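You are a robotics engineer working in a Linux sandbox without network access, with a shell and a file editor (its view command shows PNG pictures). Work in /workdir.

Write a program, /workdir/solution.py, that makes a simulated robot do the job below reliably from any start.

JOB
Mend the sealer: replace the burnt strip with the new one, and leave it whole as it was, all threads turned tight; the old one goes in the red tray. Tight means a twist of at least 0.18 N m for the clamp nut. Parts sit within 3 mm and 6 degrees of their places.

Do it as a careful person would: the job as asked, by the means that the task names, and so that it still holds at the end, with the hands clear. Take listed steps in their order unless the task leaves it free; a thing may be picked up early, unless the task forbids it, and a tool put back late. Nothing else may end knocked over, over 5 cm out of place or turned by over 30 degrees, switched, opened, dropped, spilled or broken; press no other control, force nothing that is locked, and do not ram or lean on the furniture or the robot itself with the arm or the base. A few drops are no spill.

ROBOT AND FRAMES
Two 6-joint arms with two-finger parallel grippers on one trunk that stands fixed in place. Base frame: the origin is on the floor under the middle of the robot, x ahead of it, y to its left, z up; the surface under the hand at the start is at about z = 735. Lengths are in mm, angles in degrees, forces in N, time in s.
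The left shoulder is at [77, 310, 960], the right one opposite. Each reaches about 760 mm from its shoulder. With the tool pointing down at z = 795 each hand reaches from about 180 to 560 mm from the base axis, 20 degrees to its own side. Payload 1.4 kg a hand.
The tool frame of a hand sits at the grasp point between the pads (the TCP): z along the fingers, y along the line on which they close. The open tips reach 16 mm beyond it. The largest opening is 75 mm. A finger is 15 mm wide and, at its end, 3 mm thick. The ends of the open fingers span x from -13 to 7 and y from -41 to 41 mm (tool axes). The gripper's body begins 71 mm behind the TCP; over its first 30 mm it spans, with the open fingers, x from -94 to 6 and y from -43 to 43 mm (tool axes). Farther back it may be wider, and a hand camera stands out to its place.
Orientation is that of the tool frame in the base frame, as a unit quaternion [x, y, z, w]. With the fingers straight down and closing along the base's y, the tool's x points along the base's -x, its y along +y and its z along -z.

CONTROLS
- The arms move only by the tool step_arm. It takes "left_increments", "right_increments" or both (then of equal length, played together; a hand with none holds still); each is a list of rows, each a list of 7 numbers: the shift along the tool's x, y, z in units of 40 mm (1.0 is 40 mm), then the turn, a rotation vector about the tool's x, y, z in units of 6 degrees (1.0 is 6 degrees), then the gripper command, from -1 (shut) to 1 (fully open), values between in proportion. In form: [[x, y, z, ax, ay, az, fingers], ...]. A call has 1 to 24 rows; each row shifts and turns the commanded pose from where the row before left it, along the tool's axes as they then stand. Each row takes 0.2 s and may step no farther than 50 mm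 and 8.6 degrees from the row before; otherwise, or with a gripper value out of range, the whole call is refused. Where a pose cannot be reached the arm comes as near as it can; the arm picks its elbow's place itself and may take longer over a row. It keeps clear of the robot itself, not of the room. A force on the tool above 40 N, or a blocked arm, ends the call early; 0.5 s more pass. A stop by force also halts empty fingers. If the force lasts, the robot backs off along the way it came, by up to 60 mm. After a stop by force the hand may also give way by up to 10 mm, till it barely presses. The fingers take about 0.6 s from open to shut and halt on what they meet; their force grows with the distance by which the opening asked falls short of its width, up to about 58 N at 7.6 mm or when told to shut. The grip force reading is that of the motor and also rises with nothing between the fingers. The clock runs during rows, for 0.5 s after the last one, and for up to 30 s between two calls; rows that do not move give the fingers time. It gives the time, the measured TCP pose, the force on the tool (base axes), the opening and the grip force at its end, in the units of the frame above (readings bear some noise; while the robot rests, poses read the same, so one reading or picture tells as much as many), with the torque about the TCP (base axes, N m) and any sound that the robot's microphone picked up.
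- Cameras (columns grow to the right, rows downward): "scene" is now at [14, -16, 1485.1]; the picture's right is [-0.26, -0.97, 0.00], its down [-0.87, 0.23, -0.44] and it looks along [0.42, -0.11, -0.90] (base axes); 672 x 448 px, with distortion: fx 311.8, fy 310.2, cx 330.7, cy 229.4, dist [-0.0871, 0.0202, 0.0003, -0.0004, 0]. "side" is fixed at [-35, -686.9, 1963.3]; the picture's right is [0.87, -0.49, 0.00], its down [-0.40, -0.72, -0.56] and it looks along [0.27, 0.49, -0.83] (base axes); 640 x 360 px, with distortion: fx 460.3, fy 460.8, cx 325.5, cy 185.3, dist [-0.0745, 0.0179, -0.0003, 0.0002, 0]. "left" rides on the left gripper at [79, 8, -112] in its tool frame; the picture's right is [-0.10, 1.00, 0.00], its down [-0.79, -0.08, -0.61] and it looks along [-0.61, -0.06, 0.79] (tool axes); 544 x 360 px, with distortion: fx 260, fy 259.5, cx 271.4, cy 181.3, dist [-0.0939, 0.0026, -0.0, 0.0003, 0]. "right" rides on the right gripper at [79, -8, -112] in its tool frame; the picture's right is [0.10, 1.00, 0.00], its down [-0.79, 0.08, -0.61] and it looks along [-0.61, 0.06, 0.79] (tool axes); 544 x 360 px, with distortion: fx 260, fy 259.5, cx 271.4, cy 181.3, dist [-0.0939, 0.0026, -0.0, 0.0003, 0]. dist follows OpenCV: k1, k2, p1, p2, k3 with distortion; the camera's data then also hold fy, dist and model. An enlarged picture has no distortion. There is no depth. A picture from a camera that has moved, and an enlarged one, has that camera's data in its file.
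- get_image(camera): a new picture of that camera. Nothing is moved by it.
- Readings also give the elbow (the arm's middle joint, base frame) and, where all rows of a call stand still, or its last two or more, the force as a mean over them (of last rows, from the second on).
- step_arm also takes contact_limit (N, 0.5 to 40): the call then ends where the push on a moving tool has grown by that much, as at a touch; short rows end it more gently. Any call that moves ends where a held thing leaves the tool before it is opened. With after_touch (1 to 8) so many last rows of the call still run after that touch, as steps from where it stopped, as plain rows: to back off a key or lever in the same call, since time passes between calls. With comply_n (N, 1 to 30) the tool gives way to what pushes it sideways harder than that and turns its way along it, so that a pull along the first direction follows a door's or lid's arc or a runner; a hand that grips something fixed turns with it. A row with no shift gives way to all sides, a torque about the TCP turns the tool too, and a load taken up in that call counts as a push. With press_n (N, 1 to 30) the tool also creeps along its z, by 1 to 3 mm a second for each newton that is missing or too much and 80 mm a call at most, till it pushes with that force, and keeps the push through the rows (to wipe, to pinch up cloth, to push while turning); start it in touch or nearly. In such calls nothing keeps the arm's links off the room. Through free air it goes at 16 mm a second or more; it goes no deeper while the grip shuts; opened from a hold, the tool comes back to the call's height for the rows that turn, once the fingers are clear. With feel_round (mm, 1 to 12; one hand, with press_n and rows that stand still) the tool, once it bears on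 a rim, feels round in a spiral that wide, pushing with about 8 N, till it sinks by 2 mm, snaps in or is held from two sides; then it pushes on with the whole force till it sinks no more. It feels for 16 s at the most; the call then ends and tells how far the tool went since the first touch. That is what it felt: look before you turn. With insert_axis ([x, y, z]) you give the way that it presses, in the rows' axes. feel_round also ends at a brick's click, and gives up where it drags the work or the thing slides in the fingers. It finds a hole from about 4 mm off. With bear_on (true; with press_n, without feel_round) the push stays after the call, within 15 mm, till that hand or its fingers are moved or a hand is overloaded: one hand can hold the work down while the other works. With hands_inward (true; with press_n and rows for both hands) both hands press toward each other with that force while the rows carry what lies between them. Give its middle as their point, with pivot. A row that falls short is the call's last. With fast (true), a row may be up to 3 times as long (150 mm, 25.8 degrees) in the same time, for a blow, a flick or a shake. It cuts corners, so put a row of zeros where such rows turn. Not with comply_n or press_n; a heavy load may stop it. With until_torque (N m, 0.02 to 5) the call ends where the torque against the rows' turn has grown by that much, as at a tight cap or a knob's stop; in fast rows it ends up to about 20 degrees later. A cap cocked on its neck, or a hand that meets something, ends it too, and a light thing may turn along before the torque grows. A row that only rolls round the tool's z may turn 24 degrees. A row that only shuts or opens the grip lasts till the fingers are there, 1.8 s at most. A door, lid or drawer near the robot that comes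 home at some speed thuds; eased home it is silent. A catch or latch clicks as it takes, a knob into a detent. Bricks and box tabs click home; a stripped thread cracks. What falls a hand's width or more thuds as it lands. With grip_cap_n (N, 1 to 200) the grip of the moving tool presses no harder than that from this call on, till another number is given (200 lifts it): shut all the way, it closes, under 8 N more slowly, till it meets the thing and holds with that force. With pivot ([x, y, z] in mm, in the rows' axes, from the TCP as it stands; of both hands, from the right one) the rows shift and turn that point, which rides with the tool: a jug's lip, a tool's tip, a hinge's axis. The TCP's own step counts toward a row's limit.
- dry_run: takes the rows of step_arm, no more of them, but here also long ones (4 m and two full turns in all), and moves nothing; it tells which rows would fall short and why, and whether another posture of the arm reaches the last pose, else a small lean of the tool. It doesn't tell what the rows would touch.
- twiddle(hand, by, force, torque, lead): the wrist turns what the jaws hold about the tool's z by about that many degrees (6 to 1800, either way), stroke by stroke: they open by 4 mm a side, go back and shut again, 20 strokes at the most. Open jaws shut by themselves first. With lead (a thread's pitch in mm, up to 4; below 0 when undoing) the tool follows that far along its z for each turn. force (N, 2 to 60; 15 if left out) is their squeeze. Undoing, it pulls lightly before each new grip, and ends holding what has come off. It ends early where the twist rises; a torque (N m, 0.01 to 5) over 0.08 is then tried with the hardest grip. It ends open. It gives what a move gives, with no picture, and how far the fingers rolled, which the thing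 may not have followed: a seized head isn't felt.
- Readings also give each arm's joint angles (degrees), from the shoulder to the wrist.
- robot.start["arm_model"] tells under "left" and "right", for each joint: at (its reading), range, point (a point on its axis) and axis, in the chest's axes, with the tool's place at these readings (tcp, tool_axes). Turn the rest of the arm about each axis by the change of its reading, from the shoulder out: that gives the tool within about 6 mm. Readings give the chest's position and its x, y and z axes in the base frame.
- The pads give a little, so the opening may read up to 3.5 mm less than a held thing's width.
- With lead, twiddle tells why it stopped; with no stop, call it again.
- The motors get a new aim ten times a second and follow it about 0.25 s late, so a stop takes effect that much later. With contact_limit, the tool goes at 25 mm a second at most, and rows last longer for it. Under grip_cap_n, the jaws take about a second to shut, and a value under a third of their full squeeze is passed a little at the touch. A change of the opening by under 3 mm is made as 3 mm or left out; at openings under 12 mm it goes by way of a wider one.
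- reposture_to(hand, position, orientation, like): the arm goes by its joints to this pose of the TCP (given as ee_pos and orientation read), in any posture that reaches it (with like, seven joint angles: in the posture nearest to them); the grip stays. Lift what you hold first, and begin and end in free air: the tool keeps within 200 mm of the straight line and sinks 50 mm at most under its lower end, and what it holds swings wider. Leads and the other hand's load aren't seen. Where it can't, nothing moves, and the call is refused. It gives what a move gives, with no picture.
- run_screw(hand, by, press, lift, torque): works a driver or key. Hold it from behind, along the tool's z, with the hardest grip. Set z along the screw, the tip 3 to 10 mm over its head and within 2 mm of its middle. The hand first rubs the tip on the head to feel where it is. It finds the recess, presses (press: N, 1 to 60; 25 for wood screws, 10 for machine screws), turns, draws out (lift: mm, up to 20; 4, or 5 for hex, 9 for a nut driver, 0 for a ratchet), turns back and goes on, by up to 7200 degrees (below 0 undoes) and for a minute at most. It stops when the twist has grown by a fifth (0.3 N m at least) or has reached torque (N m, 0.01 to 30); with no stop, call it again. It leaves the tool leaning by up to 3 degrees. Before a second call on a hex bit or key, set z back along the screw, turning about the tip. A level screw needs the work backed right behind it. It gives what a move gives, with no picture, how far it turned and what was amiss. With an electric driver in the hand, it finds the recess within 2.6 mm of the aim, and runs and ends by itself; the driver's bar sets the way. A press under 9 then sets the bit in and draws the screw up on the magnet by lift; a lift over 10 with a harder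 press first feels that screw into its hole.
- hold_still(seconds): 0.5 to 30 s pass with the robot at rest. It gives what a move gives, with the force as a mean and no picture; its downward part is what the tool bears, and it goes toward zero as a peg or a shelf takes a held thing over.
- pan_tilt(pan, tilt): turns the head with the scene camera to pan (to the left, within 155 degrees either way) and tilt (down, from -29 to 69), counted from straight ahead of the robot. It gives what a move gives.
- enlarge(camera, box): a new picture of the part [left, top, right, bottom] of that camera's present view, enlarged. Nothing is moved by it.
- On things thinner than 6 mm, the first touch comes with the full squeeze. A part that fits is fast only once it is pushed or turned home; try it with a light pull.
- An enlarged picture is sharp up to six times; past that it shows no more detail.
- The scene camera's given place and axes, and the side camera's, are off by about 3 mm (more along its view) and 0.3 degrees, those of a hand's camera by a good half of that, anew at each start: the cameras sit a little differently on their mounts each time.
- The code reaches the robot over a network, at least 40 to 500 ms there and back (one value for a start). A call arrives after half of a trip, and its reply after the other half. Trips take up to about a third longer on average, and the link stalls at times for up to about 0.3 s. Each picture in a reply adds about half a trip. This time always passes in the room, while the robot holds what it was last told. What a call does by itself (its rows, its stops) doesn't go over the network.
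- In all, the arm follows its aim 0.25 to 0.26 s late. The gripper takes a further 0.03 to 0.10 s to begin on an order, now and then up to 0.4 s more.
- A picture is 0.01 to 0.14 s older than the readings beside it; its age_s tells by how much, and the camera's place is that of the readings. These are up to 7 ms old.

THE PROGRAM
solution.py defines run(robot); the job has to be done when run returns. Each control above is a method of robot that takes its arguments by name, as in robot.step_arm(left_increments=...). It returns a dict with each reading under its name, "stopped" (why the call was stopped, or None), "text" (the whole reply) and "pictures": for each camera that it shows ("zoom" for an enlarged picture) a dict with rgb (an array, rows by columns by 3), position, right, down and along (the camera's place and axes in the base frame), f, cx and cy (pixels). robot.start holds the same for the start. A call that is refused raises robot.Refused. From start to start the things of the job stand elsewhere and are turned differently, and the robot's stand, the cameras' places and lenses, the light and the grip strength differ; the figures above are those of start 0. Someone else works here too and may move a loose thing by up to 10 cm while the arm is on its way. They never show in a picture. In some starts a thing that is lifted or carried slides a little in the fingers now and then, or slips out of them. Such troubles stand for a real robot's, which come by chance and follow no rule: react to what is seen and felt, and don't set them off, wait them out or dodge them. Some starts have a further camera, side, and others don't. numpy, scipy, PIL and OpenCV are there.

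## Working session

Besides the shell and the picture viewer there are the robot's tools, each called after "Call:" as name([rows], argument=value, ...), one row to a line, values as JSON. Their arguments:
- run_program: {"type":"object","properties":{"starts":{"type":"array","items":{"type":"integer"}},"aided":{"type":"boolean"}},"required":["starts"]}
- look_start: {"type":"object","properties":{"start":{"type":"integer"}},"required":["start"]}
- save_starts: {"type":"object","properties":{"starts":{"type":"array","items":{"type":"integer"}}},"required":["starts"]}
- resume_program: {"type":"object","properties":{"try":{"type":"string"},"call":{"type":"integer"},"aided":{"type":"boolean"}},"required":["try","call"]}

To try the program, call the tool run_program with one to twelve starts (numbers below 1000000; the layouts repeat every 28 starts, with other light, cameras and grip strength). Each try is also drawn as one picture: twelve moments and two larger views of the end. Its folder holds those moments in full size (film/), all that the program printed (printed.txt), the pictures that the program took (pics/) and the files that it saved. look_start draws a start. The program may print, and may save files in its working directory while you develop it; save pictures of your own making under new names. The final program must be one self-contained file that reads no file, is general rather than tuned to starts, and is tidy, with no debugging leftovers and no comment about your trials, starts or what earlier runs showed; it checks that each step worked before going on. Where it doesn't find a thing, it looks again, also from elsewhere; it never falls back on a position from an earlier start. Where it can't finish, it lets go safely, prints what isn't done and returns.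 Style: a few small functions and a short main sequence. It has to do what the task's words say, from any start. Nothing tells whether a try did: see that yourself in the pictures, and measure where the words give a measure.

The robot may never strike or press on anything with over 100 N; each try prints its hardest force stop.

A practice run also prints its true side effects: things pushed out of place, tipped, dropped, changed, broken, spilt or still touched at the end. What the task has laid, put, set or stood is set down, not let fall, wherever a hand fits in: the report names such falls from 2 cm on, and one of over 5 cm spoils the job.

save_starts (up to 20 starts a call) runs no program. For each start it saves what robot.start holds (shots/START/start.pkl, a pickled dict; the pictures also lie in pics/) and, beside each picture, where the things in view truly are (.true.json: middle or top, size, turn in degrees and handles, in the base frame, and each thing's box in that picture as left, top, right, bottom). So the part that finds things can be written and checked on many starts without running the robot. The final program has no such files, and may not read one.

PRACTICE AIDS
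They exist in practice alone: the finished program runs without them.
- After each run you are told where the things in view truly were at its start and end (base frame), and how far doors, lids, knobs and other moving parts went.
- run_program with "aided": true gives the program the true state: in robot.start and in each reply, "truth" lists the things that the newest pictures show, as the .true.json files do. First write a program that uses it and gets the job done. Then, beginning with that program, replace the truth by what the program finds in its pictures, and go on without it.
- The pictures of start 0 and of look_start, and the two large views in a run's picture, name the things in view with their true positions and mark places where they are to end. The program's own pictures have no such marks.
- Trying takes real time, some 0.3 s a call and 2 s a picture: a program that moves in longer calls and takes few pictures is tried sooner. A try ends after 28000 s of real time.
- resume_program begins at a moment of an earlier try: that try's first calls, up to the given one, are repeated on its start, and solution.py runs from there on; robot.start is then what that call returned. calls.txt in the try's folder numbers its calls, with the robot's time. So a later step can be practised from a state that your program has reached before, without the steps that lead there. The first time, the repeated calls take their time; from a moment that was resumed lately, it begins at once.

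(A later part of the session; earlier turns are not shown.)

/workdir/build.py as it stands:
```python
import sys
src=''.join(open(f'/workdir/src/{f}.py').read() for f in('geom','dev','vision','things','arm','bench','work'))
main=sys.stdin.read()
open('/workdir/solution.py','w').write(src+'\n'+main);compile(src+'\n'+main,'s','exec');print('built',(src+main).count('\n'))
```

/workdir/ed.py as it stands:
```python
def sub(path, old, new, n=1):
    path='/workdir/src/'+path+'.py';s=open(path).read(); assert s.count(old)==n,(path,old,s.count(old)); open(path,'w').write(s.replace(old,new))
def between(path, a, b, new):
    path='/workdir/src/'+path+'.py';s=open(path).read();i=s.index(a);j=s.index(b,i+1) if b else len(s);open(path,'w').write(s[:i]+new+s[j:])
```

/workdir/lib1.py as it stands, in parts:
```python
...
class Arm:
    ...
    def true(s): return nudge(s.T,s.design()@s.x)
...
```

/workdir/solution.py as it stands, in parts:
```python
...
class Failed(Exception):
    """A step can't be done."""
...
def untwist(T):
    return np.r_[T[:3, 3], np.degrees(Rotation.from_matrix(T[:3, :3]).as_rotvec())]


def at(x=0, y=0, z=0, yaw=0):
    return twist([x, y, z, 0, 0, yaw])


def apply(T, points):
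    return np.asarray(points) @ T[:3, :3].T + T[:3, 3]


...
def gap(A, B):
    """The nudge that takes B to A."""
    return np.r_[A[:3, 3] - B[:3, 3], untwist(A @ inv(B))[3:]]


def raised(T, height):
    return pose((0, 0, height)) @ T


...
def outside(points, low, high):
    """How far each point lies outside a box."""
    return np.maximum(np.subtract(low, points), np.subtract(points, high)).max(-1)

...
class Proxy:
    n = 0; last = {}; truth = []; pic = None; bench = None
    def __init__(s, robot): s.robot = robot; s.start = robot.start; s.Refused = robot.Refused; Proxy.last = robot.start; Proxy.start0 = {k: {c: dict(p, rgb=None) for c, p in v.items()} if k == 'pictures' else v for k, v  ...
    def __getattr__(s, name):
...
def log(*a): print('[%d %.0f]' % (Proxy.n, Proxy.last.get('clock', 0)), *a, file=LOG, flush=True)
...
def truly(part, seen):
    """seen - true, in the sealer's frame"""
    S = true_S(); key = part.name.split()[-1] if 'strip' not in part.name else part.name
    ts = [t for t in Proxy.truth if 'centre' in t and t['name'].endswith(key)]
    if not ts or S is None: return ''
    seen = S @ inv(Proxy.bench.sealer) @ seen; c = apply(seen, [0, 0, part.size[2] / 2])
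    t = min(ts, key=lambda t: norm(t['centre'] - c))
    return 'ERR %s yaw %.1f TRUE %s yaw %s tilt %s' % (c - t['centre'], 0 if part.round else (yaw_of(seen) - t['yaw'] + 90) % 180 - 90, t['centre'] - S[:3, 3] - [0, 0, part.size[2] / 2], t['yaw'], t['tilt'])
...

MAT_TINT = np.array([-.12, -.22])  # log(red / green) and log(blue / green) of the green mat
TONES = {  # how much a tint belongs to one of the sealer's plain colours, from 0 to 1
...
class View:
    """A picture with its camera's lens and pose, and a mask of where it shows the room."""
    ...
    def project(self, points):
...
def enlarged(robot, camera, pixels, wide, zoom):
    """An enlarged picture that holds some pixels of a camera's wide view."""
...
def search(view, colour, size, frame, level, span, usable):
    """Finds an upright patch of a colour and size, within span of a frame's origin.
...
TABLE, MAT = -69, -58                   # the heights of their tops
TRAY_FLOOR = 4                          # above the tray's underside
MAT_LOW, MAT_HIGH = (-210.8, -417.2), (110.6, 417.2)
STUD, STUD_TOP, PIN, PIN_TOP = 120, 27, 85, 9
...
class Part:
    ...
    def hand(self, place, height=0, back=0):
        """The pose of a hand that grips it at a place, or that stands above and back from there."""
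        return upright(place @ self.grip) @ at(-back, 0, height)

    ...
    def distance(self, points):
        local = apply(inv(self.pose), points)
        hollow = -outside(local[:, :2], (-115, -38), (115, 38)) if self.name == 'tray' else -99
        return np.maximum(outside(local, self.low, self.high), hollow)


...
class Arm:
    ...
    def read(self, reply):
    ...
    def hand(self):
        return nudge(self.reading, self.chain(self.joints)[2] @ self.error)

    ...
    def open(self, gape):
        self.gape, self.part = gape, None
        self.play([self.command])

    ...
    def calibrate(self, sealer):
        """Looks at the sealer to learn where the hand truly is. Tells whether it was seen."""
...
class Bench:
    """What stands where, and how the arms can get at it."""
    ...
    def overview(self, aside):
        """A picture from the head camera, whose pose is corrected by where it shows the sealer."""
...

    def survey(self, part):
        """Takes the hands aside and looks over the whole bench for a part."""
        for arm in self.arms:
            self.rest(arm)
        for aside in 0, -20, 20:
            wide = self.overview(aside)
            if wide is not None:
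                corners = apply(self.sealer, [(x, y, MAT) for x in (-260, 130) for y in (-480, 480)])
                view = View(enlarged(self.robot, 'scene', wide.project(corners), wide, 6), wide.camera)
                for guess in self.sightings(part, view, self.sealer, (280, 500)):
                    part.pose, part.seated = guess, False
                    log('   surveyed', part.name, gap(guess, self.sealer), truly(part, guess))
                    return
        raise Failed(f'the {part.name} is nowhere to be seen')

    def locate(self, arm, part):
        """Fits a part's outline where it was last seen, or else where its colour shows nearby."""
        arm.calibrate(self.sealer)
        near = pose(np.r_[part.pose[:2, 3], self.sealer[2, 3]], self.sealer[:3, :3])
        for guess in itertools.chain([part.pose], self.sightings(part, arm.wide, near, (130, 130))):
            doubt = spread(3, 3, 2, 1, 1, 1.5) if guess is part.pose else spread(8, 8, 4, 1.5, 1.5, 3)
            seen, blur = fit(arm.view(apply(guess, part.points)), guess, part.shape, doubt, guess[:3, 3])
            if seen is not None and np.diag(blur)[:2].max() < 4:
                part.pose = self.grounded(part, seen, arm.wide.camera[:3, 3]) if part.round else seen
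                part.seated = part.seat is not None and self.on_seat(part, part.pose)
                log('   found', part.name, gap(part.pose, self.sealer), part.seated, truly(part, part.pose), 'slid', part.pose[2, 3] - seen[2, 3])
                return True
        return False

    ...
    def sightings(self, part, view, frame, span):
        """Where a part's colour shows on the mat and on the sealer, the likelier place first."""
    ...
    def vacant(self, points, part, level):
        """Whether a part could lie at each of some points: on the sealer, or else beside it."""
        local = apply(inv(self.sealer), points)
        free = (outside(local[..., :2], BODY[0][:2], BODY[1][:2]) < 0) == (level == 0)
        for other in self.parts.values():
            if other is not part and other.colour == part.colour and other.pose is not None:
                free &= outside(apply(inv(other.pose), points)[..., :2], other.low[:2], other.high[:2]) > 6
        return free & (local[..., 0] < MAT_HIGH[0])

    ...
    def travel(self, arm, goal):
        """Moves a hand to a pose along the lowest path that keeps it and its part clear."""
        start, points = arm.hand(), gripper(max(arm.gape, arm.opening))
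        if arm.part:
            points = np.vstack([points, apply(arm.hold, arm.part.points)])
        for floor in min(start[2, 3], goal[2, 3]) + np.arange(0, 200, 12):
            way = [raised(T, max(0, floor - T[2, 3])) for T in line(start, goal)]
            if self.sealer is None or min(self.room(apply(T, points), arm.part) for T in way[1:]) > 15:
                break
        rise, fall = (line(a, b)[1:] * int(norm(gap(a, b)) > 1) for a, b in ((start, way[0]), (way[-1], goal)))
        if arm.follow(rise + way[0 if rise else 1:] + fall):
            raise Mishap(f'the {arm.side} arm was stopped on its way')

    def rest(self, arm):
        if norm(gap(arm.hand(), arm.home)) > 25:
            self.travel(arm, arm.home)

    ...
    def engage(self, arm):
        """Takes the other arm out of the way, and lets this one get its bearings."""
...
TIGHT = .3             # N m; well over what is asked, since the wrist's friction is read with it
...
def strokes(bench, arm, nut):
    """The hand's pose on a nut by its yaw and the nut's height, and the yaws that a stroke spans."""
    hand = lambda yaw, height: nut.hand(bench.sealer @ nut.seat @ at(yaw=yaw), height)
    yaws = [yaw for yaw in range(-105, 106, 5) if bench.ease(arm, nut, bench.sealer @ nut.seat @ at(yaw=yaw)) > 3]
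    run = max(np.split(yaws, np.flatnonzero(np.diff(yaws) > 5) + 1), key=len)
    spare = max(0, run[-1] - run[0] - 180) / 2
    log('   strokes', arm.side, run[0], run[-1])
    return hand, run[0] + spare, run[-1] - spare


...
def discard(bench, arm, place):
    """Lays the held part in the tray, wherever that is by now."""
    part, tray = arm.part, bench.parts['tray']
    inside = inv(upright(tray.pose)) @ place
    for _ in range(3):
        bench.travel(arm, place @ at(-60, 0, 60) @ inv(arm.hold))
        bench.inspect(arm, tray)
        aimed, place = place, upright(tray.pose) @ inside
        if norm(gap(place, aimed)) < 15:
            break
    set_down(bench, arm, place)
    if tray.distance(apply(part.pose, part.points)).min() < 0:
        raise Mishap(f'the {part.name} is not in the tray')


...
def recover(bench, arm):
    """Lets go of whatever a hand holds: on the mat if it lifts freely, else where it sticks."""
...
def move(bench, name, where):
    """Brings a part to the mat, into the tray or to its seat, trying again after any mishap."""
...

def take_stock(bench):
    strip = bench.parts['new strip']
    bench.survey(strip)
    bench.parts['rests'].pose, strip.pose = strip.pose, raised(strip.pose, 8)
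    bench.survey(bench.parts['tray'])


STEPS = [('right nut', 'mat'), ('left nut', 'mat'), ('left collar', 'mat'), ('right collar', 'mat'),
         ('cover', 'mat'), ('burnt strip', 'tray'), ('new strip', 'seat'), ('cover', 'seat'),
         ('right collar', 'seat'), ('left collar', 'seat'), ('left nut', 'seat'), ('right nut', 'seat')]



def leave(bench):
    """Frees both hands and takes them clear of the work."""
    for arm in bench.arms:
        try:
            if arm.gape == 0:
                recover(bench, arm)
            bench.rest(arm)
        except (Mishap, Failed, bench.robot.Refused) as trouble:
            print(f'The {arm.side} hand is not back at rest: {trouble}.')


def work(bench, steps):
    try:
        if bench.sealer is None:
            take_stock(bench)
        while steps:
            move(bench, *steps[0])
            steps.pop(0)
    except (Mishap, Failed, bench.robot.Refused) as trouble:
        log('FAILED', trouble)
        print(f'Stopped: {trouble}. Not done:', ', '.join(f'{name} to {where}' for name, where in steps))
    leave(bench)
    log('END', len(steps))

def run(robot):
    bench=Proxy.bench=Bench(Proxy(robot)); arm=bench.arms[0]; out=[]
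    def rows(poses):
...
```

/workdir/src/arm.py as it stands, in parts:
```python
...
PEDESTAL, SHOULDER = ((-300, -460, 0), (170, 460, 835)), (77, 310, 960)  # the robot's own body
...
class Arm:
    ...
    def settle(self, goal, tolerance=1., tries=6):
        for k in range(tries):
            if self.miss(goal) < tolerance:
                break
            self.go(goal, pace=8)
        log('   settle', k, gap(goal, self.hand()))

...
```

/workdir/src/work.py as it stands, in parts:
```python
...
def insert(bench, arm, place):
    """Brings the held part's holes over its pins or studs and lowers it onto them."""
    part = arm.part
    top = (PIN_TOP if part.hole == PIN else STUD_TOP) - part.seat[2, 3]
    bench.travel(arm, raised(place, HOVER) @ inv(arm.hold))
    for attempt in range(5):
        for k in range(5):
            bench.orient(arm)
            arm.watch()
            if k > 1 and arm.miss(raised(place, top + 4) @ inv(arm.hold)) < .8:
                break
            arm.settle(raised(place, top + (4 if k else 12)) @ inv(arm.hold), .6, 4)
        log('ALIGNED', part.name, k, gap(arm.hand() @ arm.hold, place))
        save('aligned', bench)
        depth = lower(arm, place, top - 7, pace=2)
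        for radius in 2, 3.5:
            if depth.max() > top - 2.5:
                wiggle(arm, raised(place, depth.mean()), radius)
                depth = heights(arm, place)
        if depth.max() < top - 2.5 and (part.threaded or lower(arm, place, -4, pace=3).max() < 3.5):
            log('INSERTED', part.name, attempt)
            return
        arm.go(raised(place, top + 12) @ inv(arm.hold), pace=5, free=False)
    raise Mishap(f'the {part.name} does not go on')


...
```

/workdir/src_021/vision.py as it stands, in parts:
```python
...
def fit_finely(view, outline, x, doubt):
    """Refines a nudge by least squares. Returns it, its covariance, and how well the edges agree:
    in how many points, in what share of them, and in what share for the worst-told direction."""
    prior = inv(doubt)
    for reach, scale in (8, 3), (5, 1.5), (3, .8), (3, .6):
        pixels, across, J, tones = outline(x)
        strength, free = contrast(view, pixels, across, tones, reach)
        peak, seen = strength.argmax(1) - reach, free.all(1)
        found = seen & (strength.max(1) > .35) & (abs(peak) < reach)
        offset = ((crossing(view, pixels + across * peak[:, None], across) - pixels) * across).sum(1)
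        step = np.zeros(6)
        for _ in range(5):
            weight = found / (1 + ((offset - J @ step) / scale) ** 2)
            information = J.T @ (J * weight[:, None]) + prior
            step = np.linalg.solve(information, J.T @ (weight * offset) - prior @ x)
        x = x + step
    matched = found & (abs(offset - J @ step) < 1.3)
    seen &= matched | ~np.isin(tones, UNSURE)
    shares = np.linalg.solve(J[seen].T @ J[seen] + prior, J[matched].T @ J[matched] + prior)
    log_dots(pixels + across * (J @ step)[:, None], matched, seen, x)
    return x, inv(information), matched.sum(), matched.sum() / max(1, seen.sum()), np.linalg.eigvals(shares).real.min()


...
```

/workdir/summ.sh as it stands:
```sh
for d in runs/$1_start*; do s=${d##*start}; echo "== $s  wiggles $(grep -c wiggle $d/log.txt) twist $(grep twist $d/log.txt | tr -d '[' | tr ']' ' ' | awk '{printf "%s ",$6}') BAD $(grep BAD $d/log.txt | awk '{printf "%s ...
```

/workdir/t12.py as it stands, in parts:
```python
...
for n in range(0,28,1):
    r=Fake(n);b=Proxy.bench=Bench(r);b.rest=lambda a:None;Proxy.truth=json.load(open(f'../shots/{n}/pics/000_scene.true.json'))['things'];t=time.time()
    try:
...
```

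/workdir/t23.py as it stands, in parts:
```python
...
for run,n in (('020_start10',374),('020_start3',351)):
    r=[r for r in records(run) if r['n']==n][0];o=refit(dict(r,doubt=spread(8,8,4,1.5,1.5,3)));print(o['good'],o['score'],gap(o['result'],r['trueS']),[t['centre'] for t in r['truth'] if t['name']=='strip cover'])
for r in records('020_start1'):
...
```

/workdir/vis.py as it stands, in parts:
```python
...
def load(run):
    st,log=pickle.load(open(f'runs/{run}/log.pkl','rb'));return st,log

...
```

View /workdir/tmp/a.png

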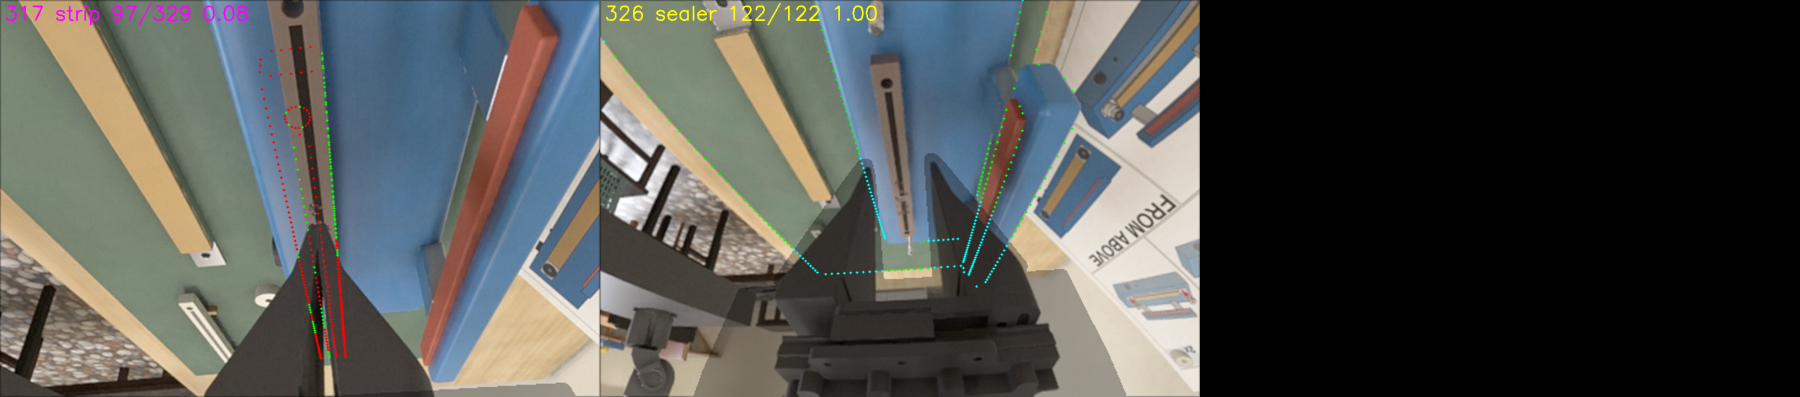

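View /workdir/start0/pics/000_scene.png

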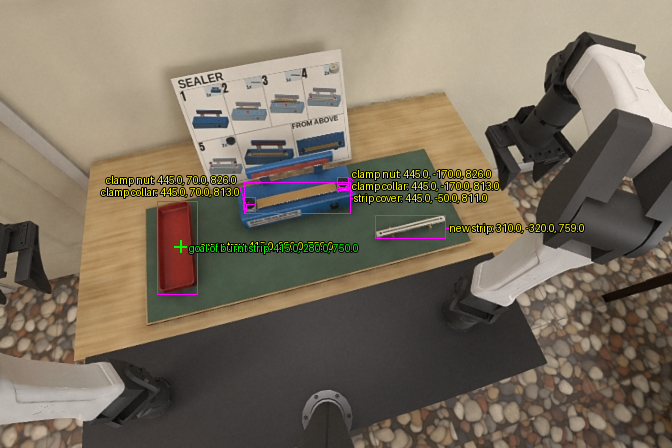

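View /workdir/runs/021_start474/film.png

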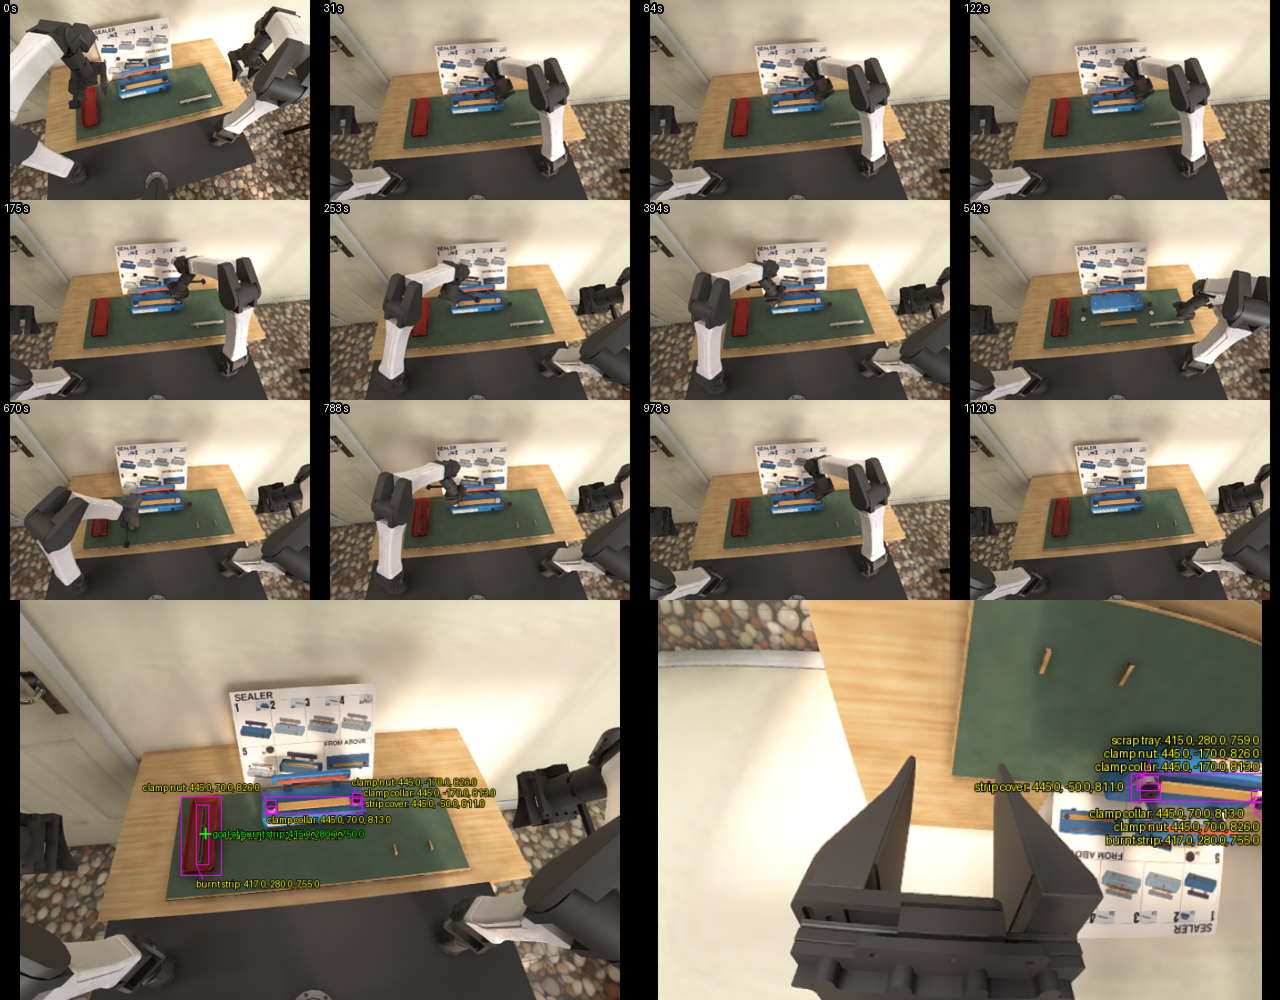

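```bash
cd /workdir && python3 - <<'EOF'
exec(open('ed.py').read())
between('bench','    def survey(self, part):','    def locate(','''    def views(self):
        """Pictures of the bench: from the head, turned three ways, and then from each hand."""
        for arm in self.arms:
            self.rest(arm)
        for aside in 0, -20, 20:
            wide = self.overview(aside)
            if wide is not None:
                corners = apply(self.sealer, [(x, y, MAT) for x in (-260, 130) for y in (-480, 480)])
                yield View(enlarged(self.robot, 'scene', wide.project(corners), wide, 6), wide.camera)
        if self.sealer is None:
            raise Failed('the sealer is nowhere to be seen')
        for arm in self.arms:
            self.engage(arm)
            self.travel(arm, self.sealer @ at(-30, arm.sign * 200, 170, arm.sign * -20))
            arm.calibrate(self.sealer)
            yield arm.wide

    def survey(self, part):
        """Looks over the whole bench for a part."""
        for view in self.views():
            for guess in self.sightings(part, view, self.sealer, (280, 500)):
                part.pose, part.seated = guess, False
                log('   surveyed', part.name, gap(guess, self.sealer), truly(part, guess))
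                return
        raise Failed(f'the {part.name} is nowhere to be seen')

''')
sub('bench',"        return free & (local[..., 0] < MAT_HIGH[0])","        return free & (local[..., 0] < MAT_HIGH[0]) & (points[..., 0] > PEDESTAL[1][0] + 20)")
sub('bench',"""                break
        rise, fall""","""                break
        else: log('   TIGHT PATH', untwist(start), untwist(goal))
        rise, fall""")
sub('things',"TRAY_FLOOR = 4                          # above the tray's underside\n","TRAY_FLOOR, TRAY_HOLLOW = 4, ((-115, -38), (115, 38))\n")
sub('things',"(-115, -38), (115, 38)) if self.name","*TRAY_HOLLOW) if self.name")
sub('work',"    if tray.distance(apply(part.pose, part.points)).min() < 0:","    if outside(apply(inv(tray.pose) @ part.pose, part.points)[:, :2], *TRAY_HOLLOW).max() > 0:")
sub('work',"""    spare = max(0, run[-1]""","""    if len(run) < 7:
        raise Failed(f'there is no room to turn the {nut.name}')
    spare = max(0, run[-1]""")
between('work','def take_stock(bench):',None,'''def take_stock(bench):
    """Finds the sealer, the new strip on its rests, and the tray."""
    strip = bench.parts['new strip']
    bench.survey(strip)
    bench.parts['rests'].pose, strip.pose = strip.pose, raised(strip.pose, 8)
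    bench.survey(bench.parts['tray'])


def leave(bench):
    """Frees both hands and takes them clear of the work."""
    for arm in bench.arms:
        try:
            if arm.gape == 0:
                recover(bench, arm)
            bench.rest(arm)
        except (Mishap, Failed, bench.robot.Refused) as trouble:
            print(f'The {arm.side} hand is not back at rest: {trouble}.')


STEPS = [('right nut', 'mat'), ('left nut', 'mat'), ('left collar', 'mat'), ('right collar', 'mat'),
         ('cover', 'mat'), ('burnt strip', 'tray'), ('new strip', 'seat'), ('cover', 'seat'),
         ('right collar', 'seat'), ('left collar', 'seat'), ('left nut', 'seat'), ('right nut', 'seat')]


def run(robot):
    bench, steps = Bench(robot), list(STEPS)
    Proxy.bench = bench  # dev
    try:
        take_stock(bench)
        while steps:
            move(bench, *steps[0])
            steps.pop(0)
    except (Mishap, Failed, robot.Refused) as trouble:
        log('FAILED', trouble)
        print(f'Stopped: {trouble}. Not done:', ', '.join(f'{name} to {where}' for name, where in steps))
    finally:
        leave(bench)
    log('END', len(steps))
''')
EOF
cat > main_full.txt <<'EOF'
real_run = run
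def run(robot):
    try: real_run(Proxy(robot))
    except Exception:
        import traceback; log('CRASH', traceback.format_exc()); print('CRASH')
EOF
cat > final.py <<'EOF'
import re,sys,ast
src=''.join(open(f'/workdir/src/{f}.py').read()+'\n' for f in('head','geom','vision','things','arm','bench','work'))
dev=re.compile(r'^\s*(else: )?(log|log_view|log_dots|log_try|log_fit|save)\(|# dev$')
out='\n'.join(l for l in src.split('\n') if not dev.search(l))
out=re.sub(r'\n{4,}','\n\n\n',out).strip()+'\n'
tree=ast.parse(out)
names={n.id for n in ast.walk(tree) if isinstance(n,ast.Name) and isinstance(n.ctx,ast.Load)}|{n.attr for n in ast.walk(tree) if isinstance(n,ast.Attribute) and isinstance(n.ctx,ast.Load)}
for n in ast.walk(tree):
    if isinstance(n,(ast.FunctionDef,ast.ClassDef)) and n.name not in names and n.name not in('run','__init__'): print('unused def',n.name)
    if isinstance(n,ast.FunctionDef):
        loads={m.id for m in ast.walk(n) if isinstance(m,ast.Name) and isinstance(m.ctx,ast.Load)}
        for m in ast.walk(n):
            if isinstance(m,ast.Name) and isinstance(m.ctx,ast.Store) and m.id not in loads and m.id!='_': print('unused var',n.name,m.id)
            if isinstance(m,ast.arg) and m.arg not in loads and m.arg!='self': print('unused arg',n.name,m.arg)
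for n in tree.body:
    if isinstance(n,ast.Assign):
        for m in ast.walk(n):
            if isinstance(m,ast.Name) and isinstance(m.ctx,ast.Store) and m.id not in names: print('unused const',m.id)
assert not re.search(r'\b(log|truly|save|Proxy|pickle|truth)\b',out.replace('np.log','').replace('log(red','').replace('log(blue','')), 'dev left'
open(sys.argv[1] if len(sys.argv)>1 else '/workdir/solution.py','w').write(out);print('lines',out.count('\n'),'longest',max(map(len,out.split('\n'))))
EOF
cat > src/head.py <<'EOF'
"""Replaces the sealer's burnt strip.

The nuts, collars and cover are taken off and parked on the mat, the strips are exchanged, and all
is put back and tightened. Things are found by fitting their outlines to the pictures. The arms'
readings are too rough for the pins and studs, so each hand keeps correcting them by the sealer.
"""
EOF
python3 final.py tmp/final.py; python3 build.py < main_full.txt
```

```text
unused var insert attempt
unused var settle k
unused arg overview points
built 1242Traceback (most recent call last):
  File "/workdir/final.py", line 19, in <module>
    assert not re.search(r'\b(log|truly|save|Proxy|pickle|truth)\b',out.replace('np.log','').replace('log(red','').replace('log(blue','')), 'dev left'
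           ^^^^^^^^^^^^^^^^^^^^^^^^^^^^^^^^^^^^^^^^^^^^^^^^^^^^^^^^^^^^^^^^^^^^^^^^^^^^^^^^^^^^^^^^^^^^^^^^^^^^^^^^^^^^^^^^^^^^^^^^^^^^^^^
AssertionError: dev left
```

```bash
cd /workdir && sed -i 's/^assert not re.search(\(.*\)), .dev left.$/print("dev left:",[l for l in out.split("\\n") if re.search(r"(?<!np\\.)\\b(log|truly|save|Proxy|pickle|truth)\\b",l)])/' final.py && python3 final.py tmp/final.py
```

```text
unused var insert attempt
unused var settle k
unused arg overview points
dev left: ['MAT_TINT = np.array([-.12, -.22])  # log(red / green) and log(blue / green) of the green mat', '        """Looks at the sealer to learn where the hand truly is. Tells whether it was seen."""']
lines 1156 longest 119
```

```bash
cd /workdir && python3 - <<'EOF'
import json,collections
exec(open('ed.py').read())
sub('arm',"        for k in range(tries):\n","        for _ in range(tries):\n")
sub('arm',"log('   settle', k, gap","log('   settle', _, gap")
sub('work',"    for attempt in range(5):","    for _ in range(5):")
sub('work',"part.name, attempt)","part.name, _)")
d=collections.defaultdict(list)
for n in range(28):
    T=json.load(open(f'shots/{n}/pics/000_scene.true.json'))['things']
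    d[tuple([t for t in T if t['name']=='strip cover'][0]['centre'][:2])].append(n)
print(dict(d))
EOF
python3 build.py < main_full.txt
```

```text
{(445.0, -50.0): [0, 10, 17, 21, 24, 26, 27], (395.0, 50.0): [1], (495.0, -50.0): [2, 9, 16, 20, 23, 25], (445.0, 0.0): [3, 5, 12], (445.0, -150.0): [4, 11], (495.0, -100.0): [6, 13], (395.0, -150.0): [7, 14, 18], (495.0, 0.0): [8, 15, 19, 22]}
built 1242
```

Call:
run_program(starts=[102,567,589,620,655,700,746,781,809,850,893,937], aided=true)

```text
start 102: the program ran to its end; ended at 815 s after 452 calls; force stops 0; side effects: none; picture: runs/023_start102/film.png
truly, at the start (base frame, mm): new strip middle [260.0, -420.0, 759.0], turned -90.0 degrees; strip cover middle [395.0, -150.0, 811.0], turned -90.0 degrees; clamp collar middle [395.0, -30.0, 813.0], turned -90.0 degrees; clamp collar middle [395.0, -270.0, 813.0], turned -90.0 degrees; clamp nut middle [395.0, -30.0, 826.0], turned -90.0 degrees; clamp nut middle [395.0, -270.0, 826.0], turned -90.0 degrees; red tray top [365.0, 180.0, 750.0], turned -90.0 degrees; bag sealer middle [412.0, -150.0, 810.0], turned -90.0 degrees; green work board middle [345.0, -150.0, 744.0], turned -90.0 degrees; scrap tray middle [365.0, 180.0, 759.0], turned -90.0 degrees; sealer leaflet middle [620.0, -150.0, 868.0], turned -90.0 degrees
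truly, at the end (base frame, mm): new strip middle [423.0, -467.0, 753.0], turned -99.0 degrees; strip cover middle [296.0, -151.0, 753.0], turned -90.0 degrees; clamp collar middle [335.0, 50.0, 751.0], turned 5.0 degrees; clamp collar middle [336.0, -350.0, 751.0], turned 8.0 degrees; clamp nut middle [395.0, 52.0, 753.0], turned -64.0 degrees; clamp nut middle [395.0, -350.0, 753.0], turned -13.0 degrees; burnt strip middle [366.0, 179.0, 755.0], turned 0.0 degrees; red tray top [365.0, 180.0, 750.0], turned -90.0 degrees; scrap tray middle [365.0, 180.0, 759.0], turned -90.0 degrees; bag sealer middle [412.0, -150.0, 810.0], turned -90.0 degrees; green work board middle [345.0, -150.0, 744.0], turned -90.0 degrees
Stopped: the new strip could not be brought to its place. Not done: new strip to seat, cover to seat, right collar to seat, left collar to seat, left nut to seat, right nut to seat

start 567: the program ran to its end; ended at 1230 s after 756 calls; force stops 0; side effects: none; picture: runs/023_start567/film.png
truly, at the start (base frame, mm): new strip middle [260.0, -420.0, 759.0], turned -90.0 degrees; strip cover middle [395.0, -150.0, 811.0], turned -90.0 degrees; clamp collar middle [395.0, -30.0, 813.0], turned -90.0 degrees; clamp collar middle [395.0, -270.0, 813.0], turned -90.0 degrees; clamp nut middle [395.0, -30.0, 826.0], turned -90.0 degrees; clamp nut middle [395.0, -270.0, 826.0], turned -90.0 degrees; red tray top [365.0, 180.0, 750.0], turned -90.0 degrees; bag sealer middle [412.0, -150.0, 810.0], turned -90.0 degrees; scrap tray middle [365.0, 180.0, 759.0], turned -90.0 degrees; green work board middle [345.0, -150.0, 744.0], turned -90.0 degrees; sealer leaflet middle [620.0, -150.0, 868.0], turned -90.0 degrees
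truly, at the end (base frame, mm): new strip middle [395.0, -150.0, 809.0], turned -90.0 degrees; strip cover middle [394.0, -150.0, 811.0], turned -90.0 degrees; clamp collar middle [395.0, -30.0, 813.0], turned -90.0 degrees; clamp collar middle [395.0, -269.0, 813.0], turned -90.0 degrees; clamp nut middle [395.0, -30.0, 826.0], turned -61.0 degrees; clamp nut middle [395.0, -270.0, 826.0], turned -29.0 degrees; burnt strip middle [366.0, 180.0, 755.0], turned 0.0 degrees; red tray top [365.0, 180.0, 750.0], turned -90.0 degrees; scrap tray middle [365.0, 180.0, 759.0], turned -90.0 degrees; bag sealer middle [412.0, -150.0, 810.0], turned -90.0 degrees; green work board middle [345.0, -150.0, 744.0], turned -90.0 degrees

start 589: the program ran to its end; ended at 1198 s after 664 calls; force stops 0; side effects: none; picture: runs/023_start589/film.png
truly, at the start (base frame, mm): new strip middle [260.0, -220.0, 759.0], turned -90.0 degrees; strip cover middle [395.0, 50.0, 811.0], turned -90.0 degrees; clamp collar middle [395.0, 170.0, 813.0], turned -90.0 degrees; clamp collar middle [395.0, -70.0, 813.0], turned -90.0 degrees; clamp nut middle [395.0, 170.0, 826.0], turned -90.0 degrees; clamp nut middle [395.0, -70.0, 826.0], turned -90.0 degrees; red tray top [365.0, 380.0, 750.0], turned -90.0 degrees; bag sealer middle [412.0, 50.0, 810.0], turned -90.0 degrees; scrap tray middle [365.0, 380.0, 759.0], turned -90.0 degrees; green work board middle [345.0, 50.0, 744.0], turned -90.0 degrees; sealer leaflet middle [627.0, -7.0, 868.0], turned -90.0 degrees
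truly, at the end (base frame, mm): new strip middle [395.0, 50.0, 809.0], turned -90.0 degrees; strip cover middle [394.0, 51.0, 811.0], turned -90.0 degrees; clamp collar middle [395.0, 171.0, 813.0], turned -89.0 degrees; clamp collar middle [394.0, -70.0, 813.0], turned -90.0 degrees; clamp nut middle [394.0, 170.0, 826.0], turned 178.0 degrees; clamp nut middle [395.0, -70.0, 826.0], turned -99.0 degrees; burnt strip middle [365.0, 380.0, 755.0], turned 0.0 degrees; red tray top [365.0, 380.0, 750.0], turned -90.0 degrees; scrap tray middle [365.0, 380.0, 759.0], turned -90.0 degrees

start 620: the program ran to its end; ended at 1288 s after 854 calls; force stops 0; side effects: none; picture: runs/023_start620/film.png
truly, at the start (base frame, mm): new strip middle [310.0, -420.0, 759.0], turned -90.0 degrees; strip cover middle [445.0, -150.0, 811.0], turned -90.0 degrees; clamp collar middle [445.0, -30.0, 813.0], turned -90.0 degrees; clamp collar middle [445.0, -270.0, 813.0], turned -90.0 degrees; clamp nut middle [445.0, -30.0, 826.0], turned -90.0 degrees; clamp nut middle [445.0, -270.0, 826.0], turned -90.0 degrees; red tray top [415.0, 180.0, 750.0], turned -90.0 degrees; bag sealer middle [462.0, -150.0, 810.0], turned -90.0 degrees; green work board middle [395.0, -150.0, 744.0], turned -90.0 degrees; scrap tray middle [415.0, 180.0, 759.0], turned -90.0 degrees; sealer leaflet middle [670.0, -150.0, 868.0], turned -90.0 degrees
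truly, at the end (base frame, mm): new strip middle [445.0, -150.0, 809.0], turned -90.0 degrees; strip cover middle [444.0, -150.0, 811.0], turned -90.0 degrees; clamp collar middle [444.0, -30.0, 813.0], turned -90.0 degrees; clamp collar middle [444.0, -270.0, 813.0], turned -90.0 degrees; clamp nut middle [445.0, -30.0, 826.0], turned 1.0 degrees; clamp nut middle [445.0, -270.0, 826.0], turned -30.0 degrees; burnt strip middle [416.0, 180.0, 755.0], turned 0.0 degrees; red tray top [415.0, 180.0, 750.0], turned -90.0 degrees; scrap tray middle [415.0, 180.0, 759.0], turned -90.0 degrees; green work board middle [395.0, -150.0, 744.0], turned -90.0 degrees; bag sealer middle [462.0, -150.0, 810.0], turned -90.0 degrees

start 655: the program ran to its end; ended at 1143 s after 803 calls; force stops 0; side effects: none; picture: runs/023_start655/film.png
truly, at the start (base frame, mm): new strip middle [310.0, -420.0, 759.0], turned -90.0 degrees; strip cover middle [445.0, -150.0, 811.0], turned -90.0 degrees; clamp collar middle [445.0, -30.0, 813.0], turned -90.0 degrees; clamp collar middle [445.0, -270.0, 813.0], turned -90.0 degrees; clamp nut middle [445.0, -30.0, 826.0], turned -90.0 degrees; clamp nut middle [445.0, -270.0, 826.0], turned -90.0 degrees; red tray top [415.0, 180.0, 750.0], turned -90.0 degrees; scrap tray middle [415.0, 180.0, 759.0], turned -90.0 degrees
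truly, at the end (base frame, mm): new strip middle [445.0, -151.0, 809.0], turned -90.0 degrees; strip cover middle [445.0, -151.0, 811.0], turned -90.0 degrees; clamp collar middle [445.0, -31.0, 813.0], turned -90.0 degrees; clamp collar middle [445.0, -270.0, 813.0], turned -89.0 degrees; clamp nut middle [445.0, -30.0, 826.0], turned -120.0 degrees; clamp nut middle [445.0, -270.0, 826.0], turned -27.0 degrees; burnt strip middle [414.0, 180.0, 755.0], turned 0.0 degrees; red tray top [415.0, 180.0, 750.0], turned -90.0 degrees; scrap tray middle [415.0, 180.0, 759.0], turned -90.0 degrees; green work board middle [395.0, -150.0, 744.0], turned -90.0 degrees; bag sealer middle [462.0, -150.0, 810.0], turned -90.0 degrees

start 700: the program ran to its end; ended at 1326 s after 723 calls; force stops 0; side effects: none; picture: runs/023_start700/film.png
truly, at the start (base frame, mm): new strip middle [310.0, -320.0, 759.0], turned -90.0 degrees; strip cover middle [445.0, -50.0, 811.0], turned -90.0 degrees; clamp collar middle [445.0, 70.0, 813.0], turned -90.0 degrees; clamp collar middle [445.0, -170.0, 813.0], turned -90.0 degrees; clamp nut middle [445.0, 70.0, 826.0], turned -90.0 degrees; clamp nut middle [445.0, -170.0, 826.0], turned -90.0 degrees; red tray top [415.0, 280.0, 750.0], turned -90.0 degrees; scrap tray middle [415.0, 280.0, 759.0], turned -90.0 degrees
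truly, at the end (base frame, mm): new strip middle [445.0, -50.0, 809.0], turned -90.0 degrees; strip cover middle [445.0, -51.0, 811.0], turned -90.0 degrees; clamp collar middle [444.0, 70.0, 813.0], turned -87.0 degrees; clamp collar middle [445.0, -170.0, 813.0], turned -89.0 degrees; clamp nut middle [445.0, 70.0, 826.0], turned -121.0 degrees; clamp nut middle [445.0, -170.0, 826.0], turned -40.0 degrees; burnt strip middle [414.0, 281.0, 755.0], turned 0.0 degrees; red tray top [415.0, 280.0, 750.0], turned -90.0 degrees; scrap tray middle [415.0, 280.0, 759.0], turned -90.0 degrees

start 746: the program ran to its end; ended at 1069 s after 738 calls; force stops 0; side effects: none; picture: runs/023_start746/film.png
truly, at the start (base frame, mm): new strip middle [260.0, -420.0, 759.0], turned -90.0 degrees; strip cover middle [395.0, -150.0, 811.0], turned -90.0 degrees; clamp collar middle [395.0, -30.0, 813.0], turned -90.0 degrees; clamp collar middle [395.0, -270.0, 813.0], turned -90.0 degrees; clamp nut middle [395.0, -30.0, 826.0], turned -90.0 degrees; clamp nut middle [395.0, -270.0, 826.0], turned -90.0 degrees; red tray top [365.0, 180.0, 750.0], turned -90.0 degrees; bag sealer middle [412.0, -150.0, 810.0], turned -90.0 degrees; green work board middle [345.0, -150.0, 744.0], turned -90.0 degrees; scrap tray middle [365.0, 180.0, 759.0], turned -90.0 degrees; sealer leaflet middle [620.0, -150.0, 868.0], turned -90.0 degrees
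truly, at the end (base frame, mm): new strip middle [395.0, -150.0, 809.0], turned -90.0 degrees; strip cover middle [394.0, -150.0, 811.0], turned -90.0 degrees; clamp collar middle [396.0, -31.0, 813.0], turned -93.0 degrees; clamp collar middle [394.0, -269.0, 813.0], turned -89.0 degrees; clamp nut middle [395.0, -30.0, 826.0], turned -90.0 degrees; clamp nut middle [395.0, -270.0, 826.0], turned -36.0 degrees; burnt strip middle [365.0, 178.0, 755.0], turned 0.0 degrees; red tray top [366.0, 178.0, 750.0], turned -90.0 degrees; scrap tray middle [366.0, 178.0, 759.0], turned -90.0 degrees; bag sealer middle [412.0, -150.0, 810.0], turned -90.0 degrees; green work board middle [345.0, -150.0, 744.0], turned -90.0 degrees

start 781: the program ran to its end; ended at 554 s after 336 calls; force stops 0; side effects: none; picture: runs/023_start781/film.png
truly, at the start (base frame, mm): new strip middle [360.0, -320.0, 759.0], turned -90.0 degrees; strip cover middle [495.0, -50.0, 811.0], turned -90.0 degrees; clamp collar middle [495.0, 70.0, 813.0], turned -90.0 degrees; clamp collar middle [495.0, -170.0, 813.0], turned -90.0 degrees; clamp nut middle [495.0, 70.0, 826.0], turned -90.0 degrees; clamp nut middle [495.0, -170.0, 826.0], turned -90.0 degrees; red tray top [465.0, 280.0, 750.0], turned -90.0 degrees; scrap tray middle [465.0, 280.0, 759.0], turned -90.0 degrees; green work board middle [445.0, -50.0, 744.0], turned -90.0 degrees; bag sealer middle [512.0, -50.0, 810.0], turned -90.0 degrees
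truly, at the end (base frame, mm): new strip middle [399.0, -257.0, 753.0], turned -89.0 degrees; strip cover middle [396.0, -52.0, 753.0], turned -90.0 degrees; clamp collar middle [435.0, 149.0, 751.0], turned 0.0 degrees; clamp collar middle [435.0, -248.0, 751.0], turned -180.0 degrees; clamp nut middle [494.0, 151.0, 753.0], turned 0.0 degrees; clamp nut middle [496.0, -252.0, 753.0], turned 165.0 degrees; burnt strip middle [464.0, 282.0, 755.0], turned 0.0 degrees; red tray top [465.0, 280.0, 750.0], turned -90.0 degrees; scrap tray middle [465.0, 280.0, 759.0], turned -90.0 degrees
Stopped: the new strip is out of reach. Not done: new strip to seat, cover to seat, right collar to seat, left collar to seat, left nut to seat, right nut to seat

start 809: the program ran to its end; ended at 1256 s after 760 calls; force stops 0; side effects: none; picture: runs/023_start809/film.png
truly, at the start (base frame, mm): new strip middle [360.0, -320.0, 759.0], turned -90.0 degrees; strip cover middle [495.0, -50.0, 811.0], turned -90.0 degrees; clamp collar middle [495.0, 70.0, 813.0], turned -90.0 degrees; clamp collar middle [495.0, -170.0, 813.0], turned -90.0 degrees; clamp nut middle [495.0, 70.0, 826.0], turned -90.0 degrees; clamp nut middle [495.0, -170.0, 826.0], turned -90.0 degrees; red tray top [465.0, 280.0, 750.0], turned -90.0 degrees; scrap tray middle [465.0, 280.0, 759.0], turned -90.0 degrees
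truly, at the end (base frame, mm): new strip middle [495.0, -49.0, 809.0], turned -90.0 degrees; strip cover middle [496.0, -50.0, 811.0], turned -90.0 degrees; clamp collar middle [495.0, 71.0, 813.0], turned -93.0 degrees; clamp collar middle [494.0, -170.0, 813.0], turned -89.0 degrees; clamp nut middle [495.0, 70.0, 826.0], turned -19.0 degrees; clamp nut middle [495.0, -170.0, 826.0], turned -29.0 degrees; burnt strip middle [465.0, 281.0, 755.0], turned 0.0 degrees; red tray top [465.0, 280.0, 750.0], turned -90.0 degrees; scrap tray middle [465.0, 280.0, 759.0], turned -90.0 degrees

start 850: the program ran to its end; ended at 1427 s after 954 calls; force stops 1, the hardest at 47 N; side effects: none; picture: runs/023_start850/film.png
truly, at the start (base frame, mm): new strip middle [310.0, -320.0, 759.0], turned -90.0 degrees; strip cover middle [445.0, -50.0, 811.0], turned -90.0 degrees; clamp collar middle [445.0, 70.0, 813.0], turned -90.0 degrees; clamp collar middle [445.0, -170.0, 813.0], turned -90.0 degrees; clamp nut middle [445.0, 70.0, 826.0], turned -90.0 degrees; clamp nut middle [445.0, -170.0, 826.0], turned -90.0 degrees; red tray top [415.0, 280.0, 750.0], turned -90.0 degrees; green work board middle [395.0, -50.0, 744.0], turned -90.0 degrees; bag sealer middle [462.0, -50.0, 810.0], turned -90.0 degrees; scrap tray middle [415.0, 280.0, 759.0], turned -90.0 degrees; sealer leaflet middle [670.0, -50.0, 868.0], turned -90.0 degrees
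truly, at the end (base frame, mm): new strip middle [444.0, -49.0, 809.0], turned -89.0 degrees; strip cover middle [444.0, -50.0, 811.0], turned -89.0 degrees; clamp collar middle [441.0, 70.0, 813.0], turned 143.0 degrees; clamp collar middle [444.0, -170.0, 813.0], turned -111.0 degrees; clamp nut middle [442.0, 70.0, 826.0], turned -129.0 degrees; clamp nut middle [445.0, -170.0, 826.0], turned -30.0 degrees; burnt strip middle [418.0, 280.0, 755.0], turned 0.0 degrees; red tray top [415.0, 280.0, 750.0], turned -90.0 degrees; scrap tray middle [415.0, 280.0, 759.0], turned -90.0 degrees

start 893: the program ran to its end; ended at 1121 s after 805 calls; force stops 0; side effects: none; picture: runs/023_start893/film.png
truly, at the start (base frame, mm): new strip middle [360.0, -320.0, 759.0], turned -90.0 degrees; strip cover middle [495.0, -50.0, 811.0], turned -90.0 degrees; clamp collar middle [495.0, 70.0, 813.0], turned -90.0 degrees; clamp collar middle [495.0, -170.0, 813.0], turned -90.0 degrees; clamp nut middle [495.0, 70.0, 826.0], turned -90.0 degrees; clamp nut middle [495.0, -170.0, 826.0], turned -90.0 degrees; red tray top [465.0, 280.0, 750.0], turned -90.0 degrees; green work board middle [445.0, -50.0, 744.0], turned -90.0 degrees; bag sealer middle [512.0, -50.0, 810.0], turned -90.0 degrees; scrap tray middle [465.0, 280.0, 759.0], turned -90.0 degrees
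truly, at the end (base frame, mm): new strip middle [495.0, -50.0, 809.0], turned -90.0 degrees; strip cover middle [496.0, -51.0, 811.0], turned -90.0 degrees; clamp collar middle [495.0, 69.0, 813.0], turned -105.0 degrees; clamp collar middle [495.0, -170.0, 813.0], turned -88.0 degrees; clamp nut middle [495.0, 70.0, 826.0], turned -17.0 degrees; clamp nut middle [495.0, -170.0, 826.0], turned 150.0 degrees; burnt strip middle [467.0, 281.0, 755.0], turned 0.0 degrees; red tray top [465.0, 280.0, 750.0], turned -90.0 degrees; scrap tray middle [465.0, 280.0, 759.0], turned -90.0 degrees

start 937: the program ran to its end; ended at 1030 s after 767 calls; force stops 0; side effects: none; picture: runs/023_start937/film.png
truly, at the start (base frame, mm): new strip middle [360.0, -370.0, 759.0], turned -90.0 degrees; strip cover middle [495.0, -100.0, 811.0], turned -90.0 degrees; clamp collar middle [495.0, 20.0, 813.0], turned -90.0 degrees; clamp collar middle [495.0, -220.0, 813.0], turned -90.0 degrees; clamp nut middle [495.0, 20.0, 826.0], turned -90.0 degrees; clamp nut middle [495.0, -220.0, 826.0], turned -90.0 degrees; red tray top [465.0, 230.0, 750.0], turned -90.0 degrees; scrap tray middle [465.0, 230.0, 759.0], turned -90.0 degrees; green work board middle [445.0, -100.0, 744.0], turned -90.0 degrees; bag sealer middle [512.0, -100.0, 810.0], turned -90.0 degrees
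truly, at the end (base frame, mm): new strip middle [495.0, -100.0, 809.0], turned -90.0 degrees; strip cover middle [495.0, -100.0, 811.0], turned -90.0 degrees; clamp collar middle [495.0, 21.0, 813.0], turned -91.0 degrees; clamp collar middle [495.0, -220.0, 813.0], turned -90.0 degrees; clamp nut middle [495.0, 20.0, 826.0], turned -128.0 degrees; clamp nut middle [495.0, -220.0, 826.0], turned -31.0 degrees; burnt strip middle [466.0, 229.0, 755.0], turned 0.0 degrees; red tray top [465.0, 230.0, 750.0], turned -90.0 degrees; scrap tray middle [465.0, 230.0, 759.0], turned -90.0 degrees
```

```bash
cd /workdir && bash summ.sh 023; grep -h TIGHT runs/023_*/log.txt | cut -c1-200 | head -20
```

```text
== 102  wiggles 0 twist  BAD 304:tray 319:seal 319:seal 322:seal 322:seal 331:seal 331:seal 339:seal 339:seal 346:seal 346:seal 364:seal 364:seal 365
[354 637] MISHAP the right arm was stopped on its way
[370 664] MISHAP the new strip was not where it had been
[381 684] MISHAP the new strip was not where it had been
[394 707] MISHAP the new strip was not where it had been
[405 727] MISHAP the new strip was not where it had been
[416 748] MISHAP the new strip was not where it had been
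[429 771] MISHAP the new strip was not where it had been
[440 792] MISHAP the new strip was not where it had been
[452 814] MISHAP the new strip was not where it had been
[452 814] FAILED the new strip could not be brought to its place
[353 636] STOP stopped in row 4 (right hand): the held thing left the tool; the commanded pose is now the measured one ['clock: 63
== 567  wiggles 2 twist 0.34 0.37  BAD 316:seal 316:seal 319:seal 319:seal 326:seal 326:seal 334:seal 334:seal 343:seal 343:seal 
[532 829] INSERTED left nut 1
== 589  wiggles 0 twist 0.44 0.38  BAD 
== 620  wiggles 1 twist 0.33 0.34  BAD 365:seal 365:seal 368:seal 368:seal 
== 655  wiggles 3 twist 0.42 0.48  BAD 349:seal 349:seal 352:seal 352:seal 359:seal 359:seal 367:seal 367:seal 376:seal 376:seal 
== 700  wiggles 2 twist 0.35 0.28 0.41  BAD 307:seal 
== 746  wiggles 0 twist 0.55 0.29 0.4  BAD 310:seal 310:seal 313:seal 313:seal 321:seal 321:seal 329:seal 329:seal 333:seal 336:seal 336:seal 
== 781  wiggles 0 twist  BAD 
[329 545] MISHAP the right arm was stopped on its way
[336 553] FAILED the new strip is out of reach
[328 544] STOP stopped in row 9 (right hand): the held thing left the tool; the commanded pose is now the measured one ['clock: 54
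== 809  wiggles 4 twist 0.38 0.36  BAD 
[469 758] INSERTED right collar 1
== 850  wiggles 1 twist 0.05 0.26 0.26 0.63 0.47  BAD 406:coll 
[407 583] MISHAP the right collar has been moved
[604 843] MISHAP the fingers missed the left nut
[797 1200] STOP stopped in row 16 (left hand): the force on the tool passed its limit at 47 N (the readings are from after the sto
== 893  wiggles 2 twist 0.36 0.36  BAD 395:cove 396:cove 
[386 561] INSERTED new strip 1
[400 574] MISHAP the cover was not where it had been
[504 679] INSERTED right collar 1
== 937  wiggles 0 twist 0.39 0.49  BAD 345:seal 345:seal 
```

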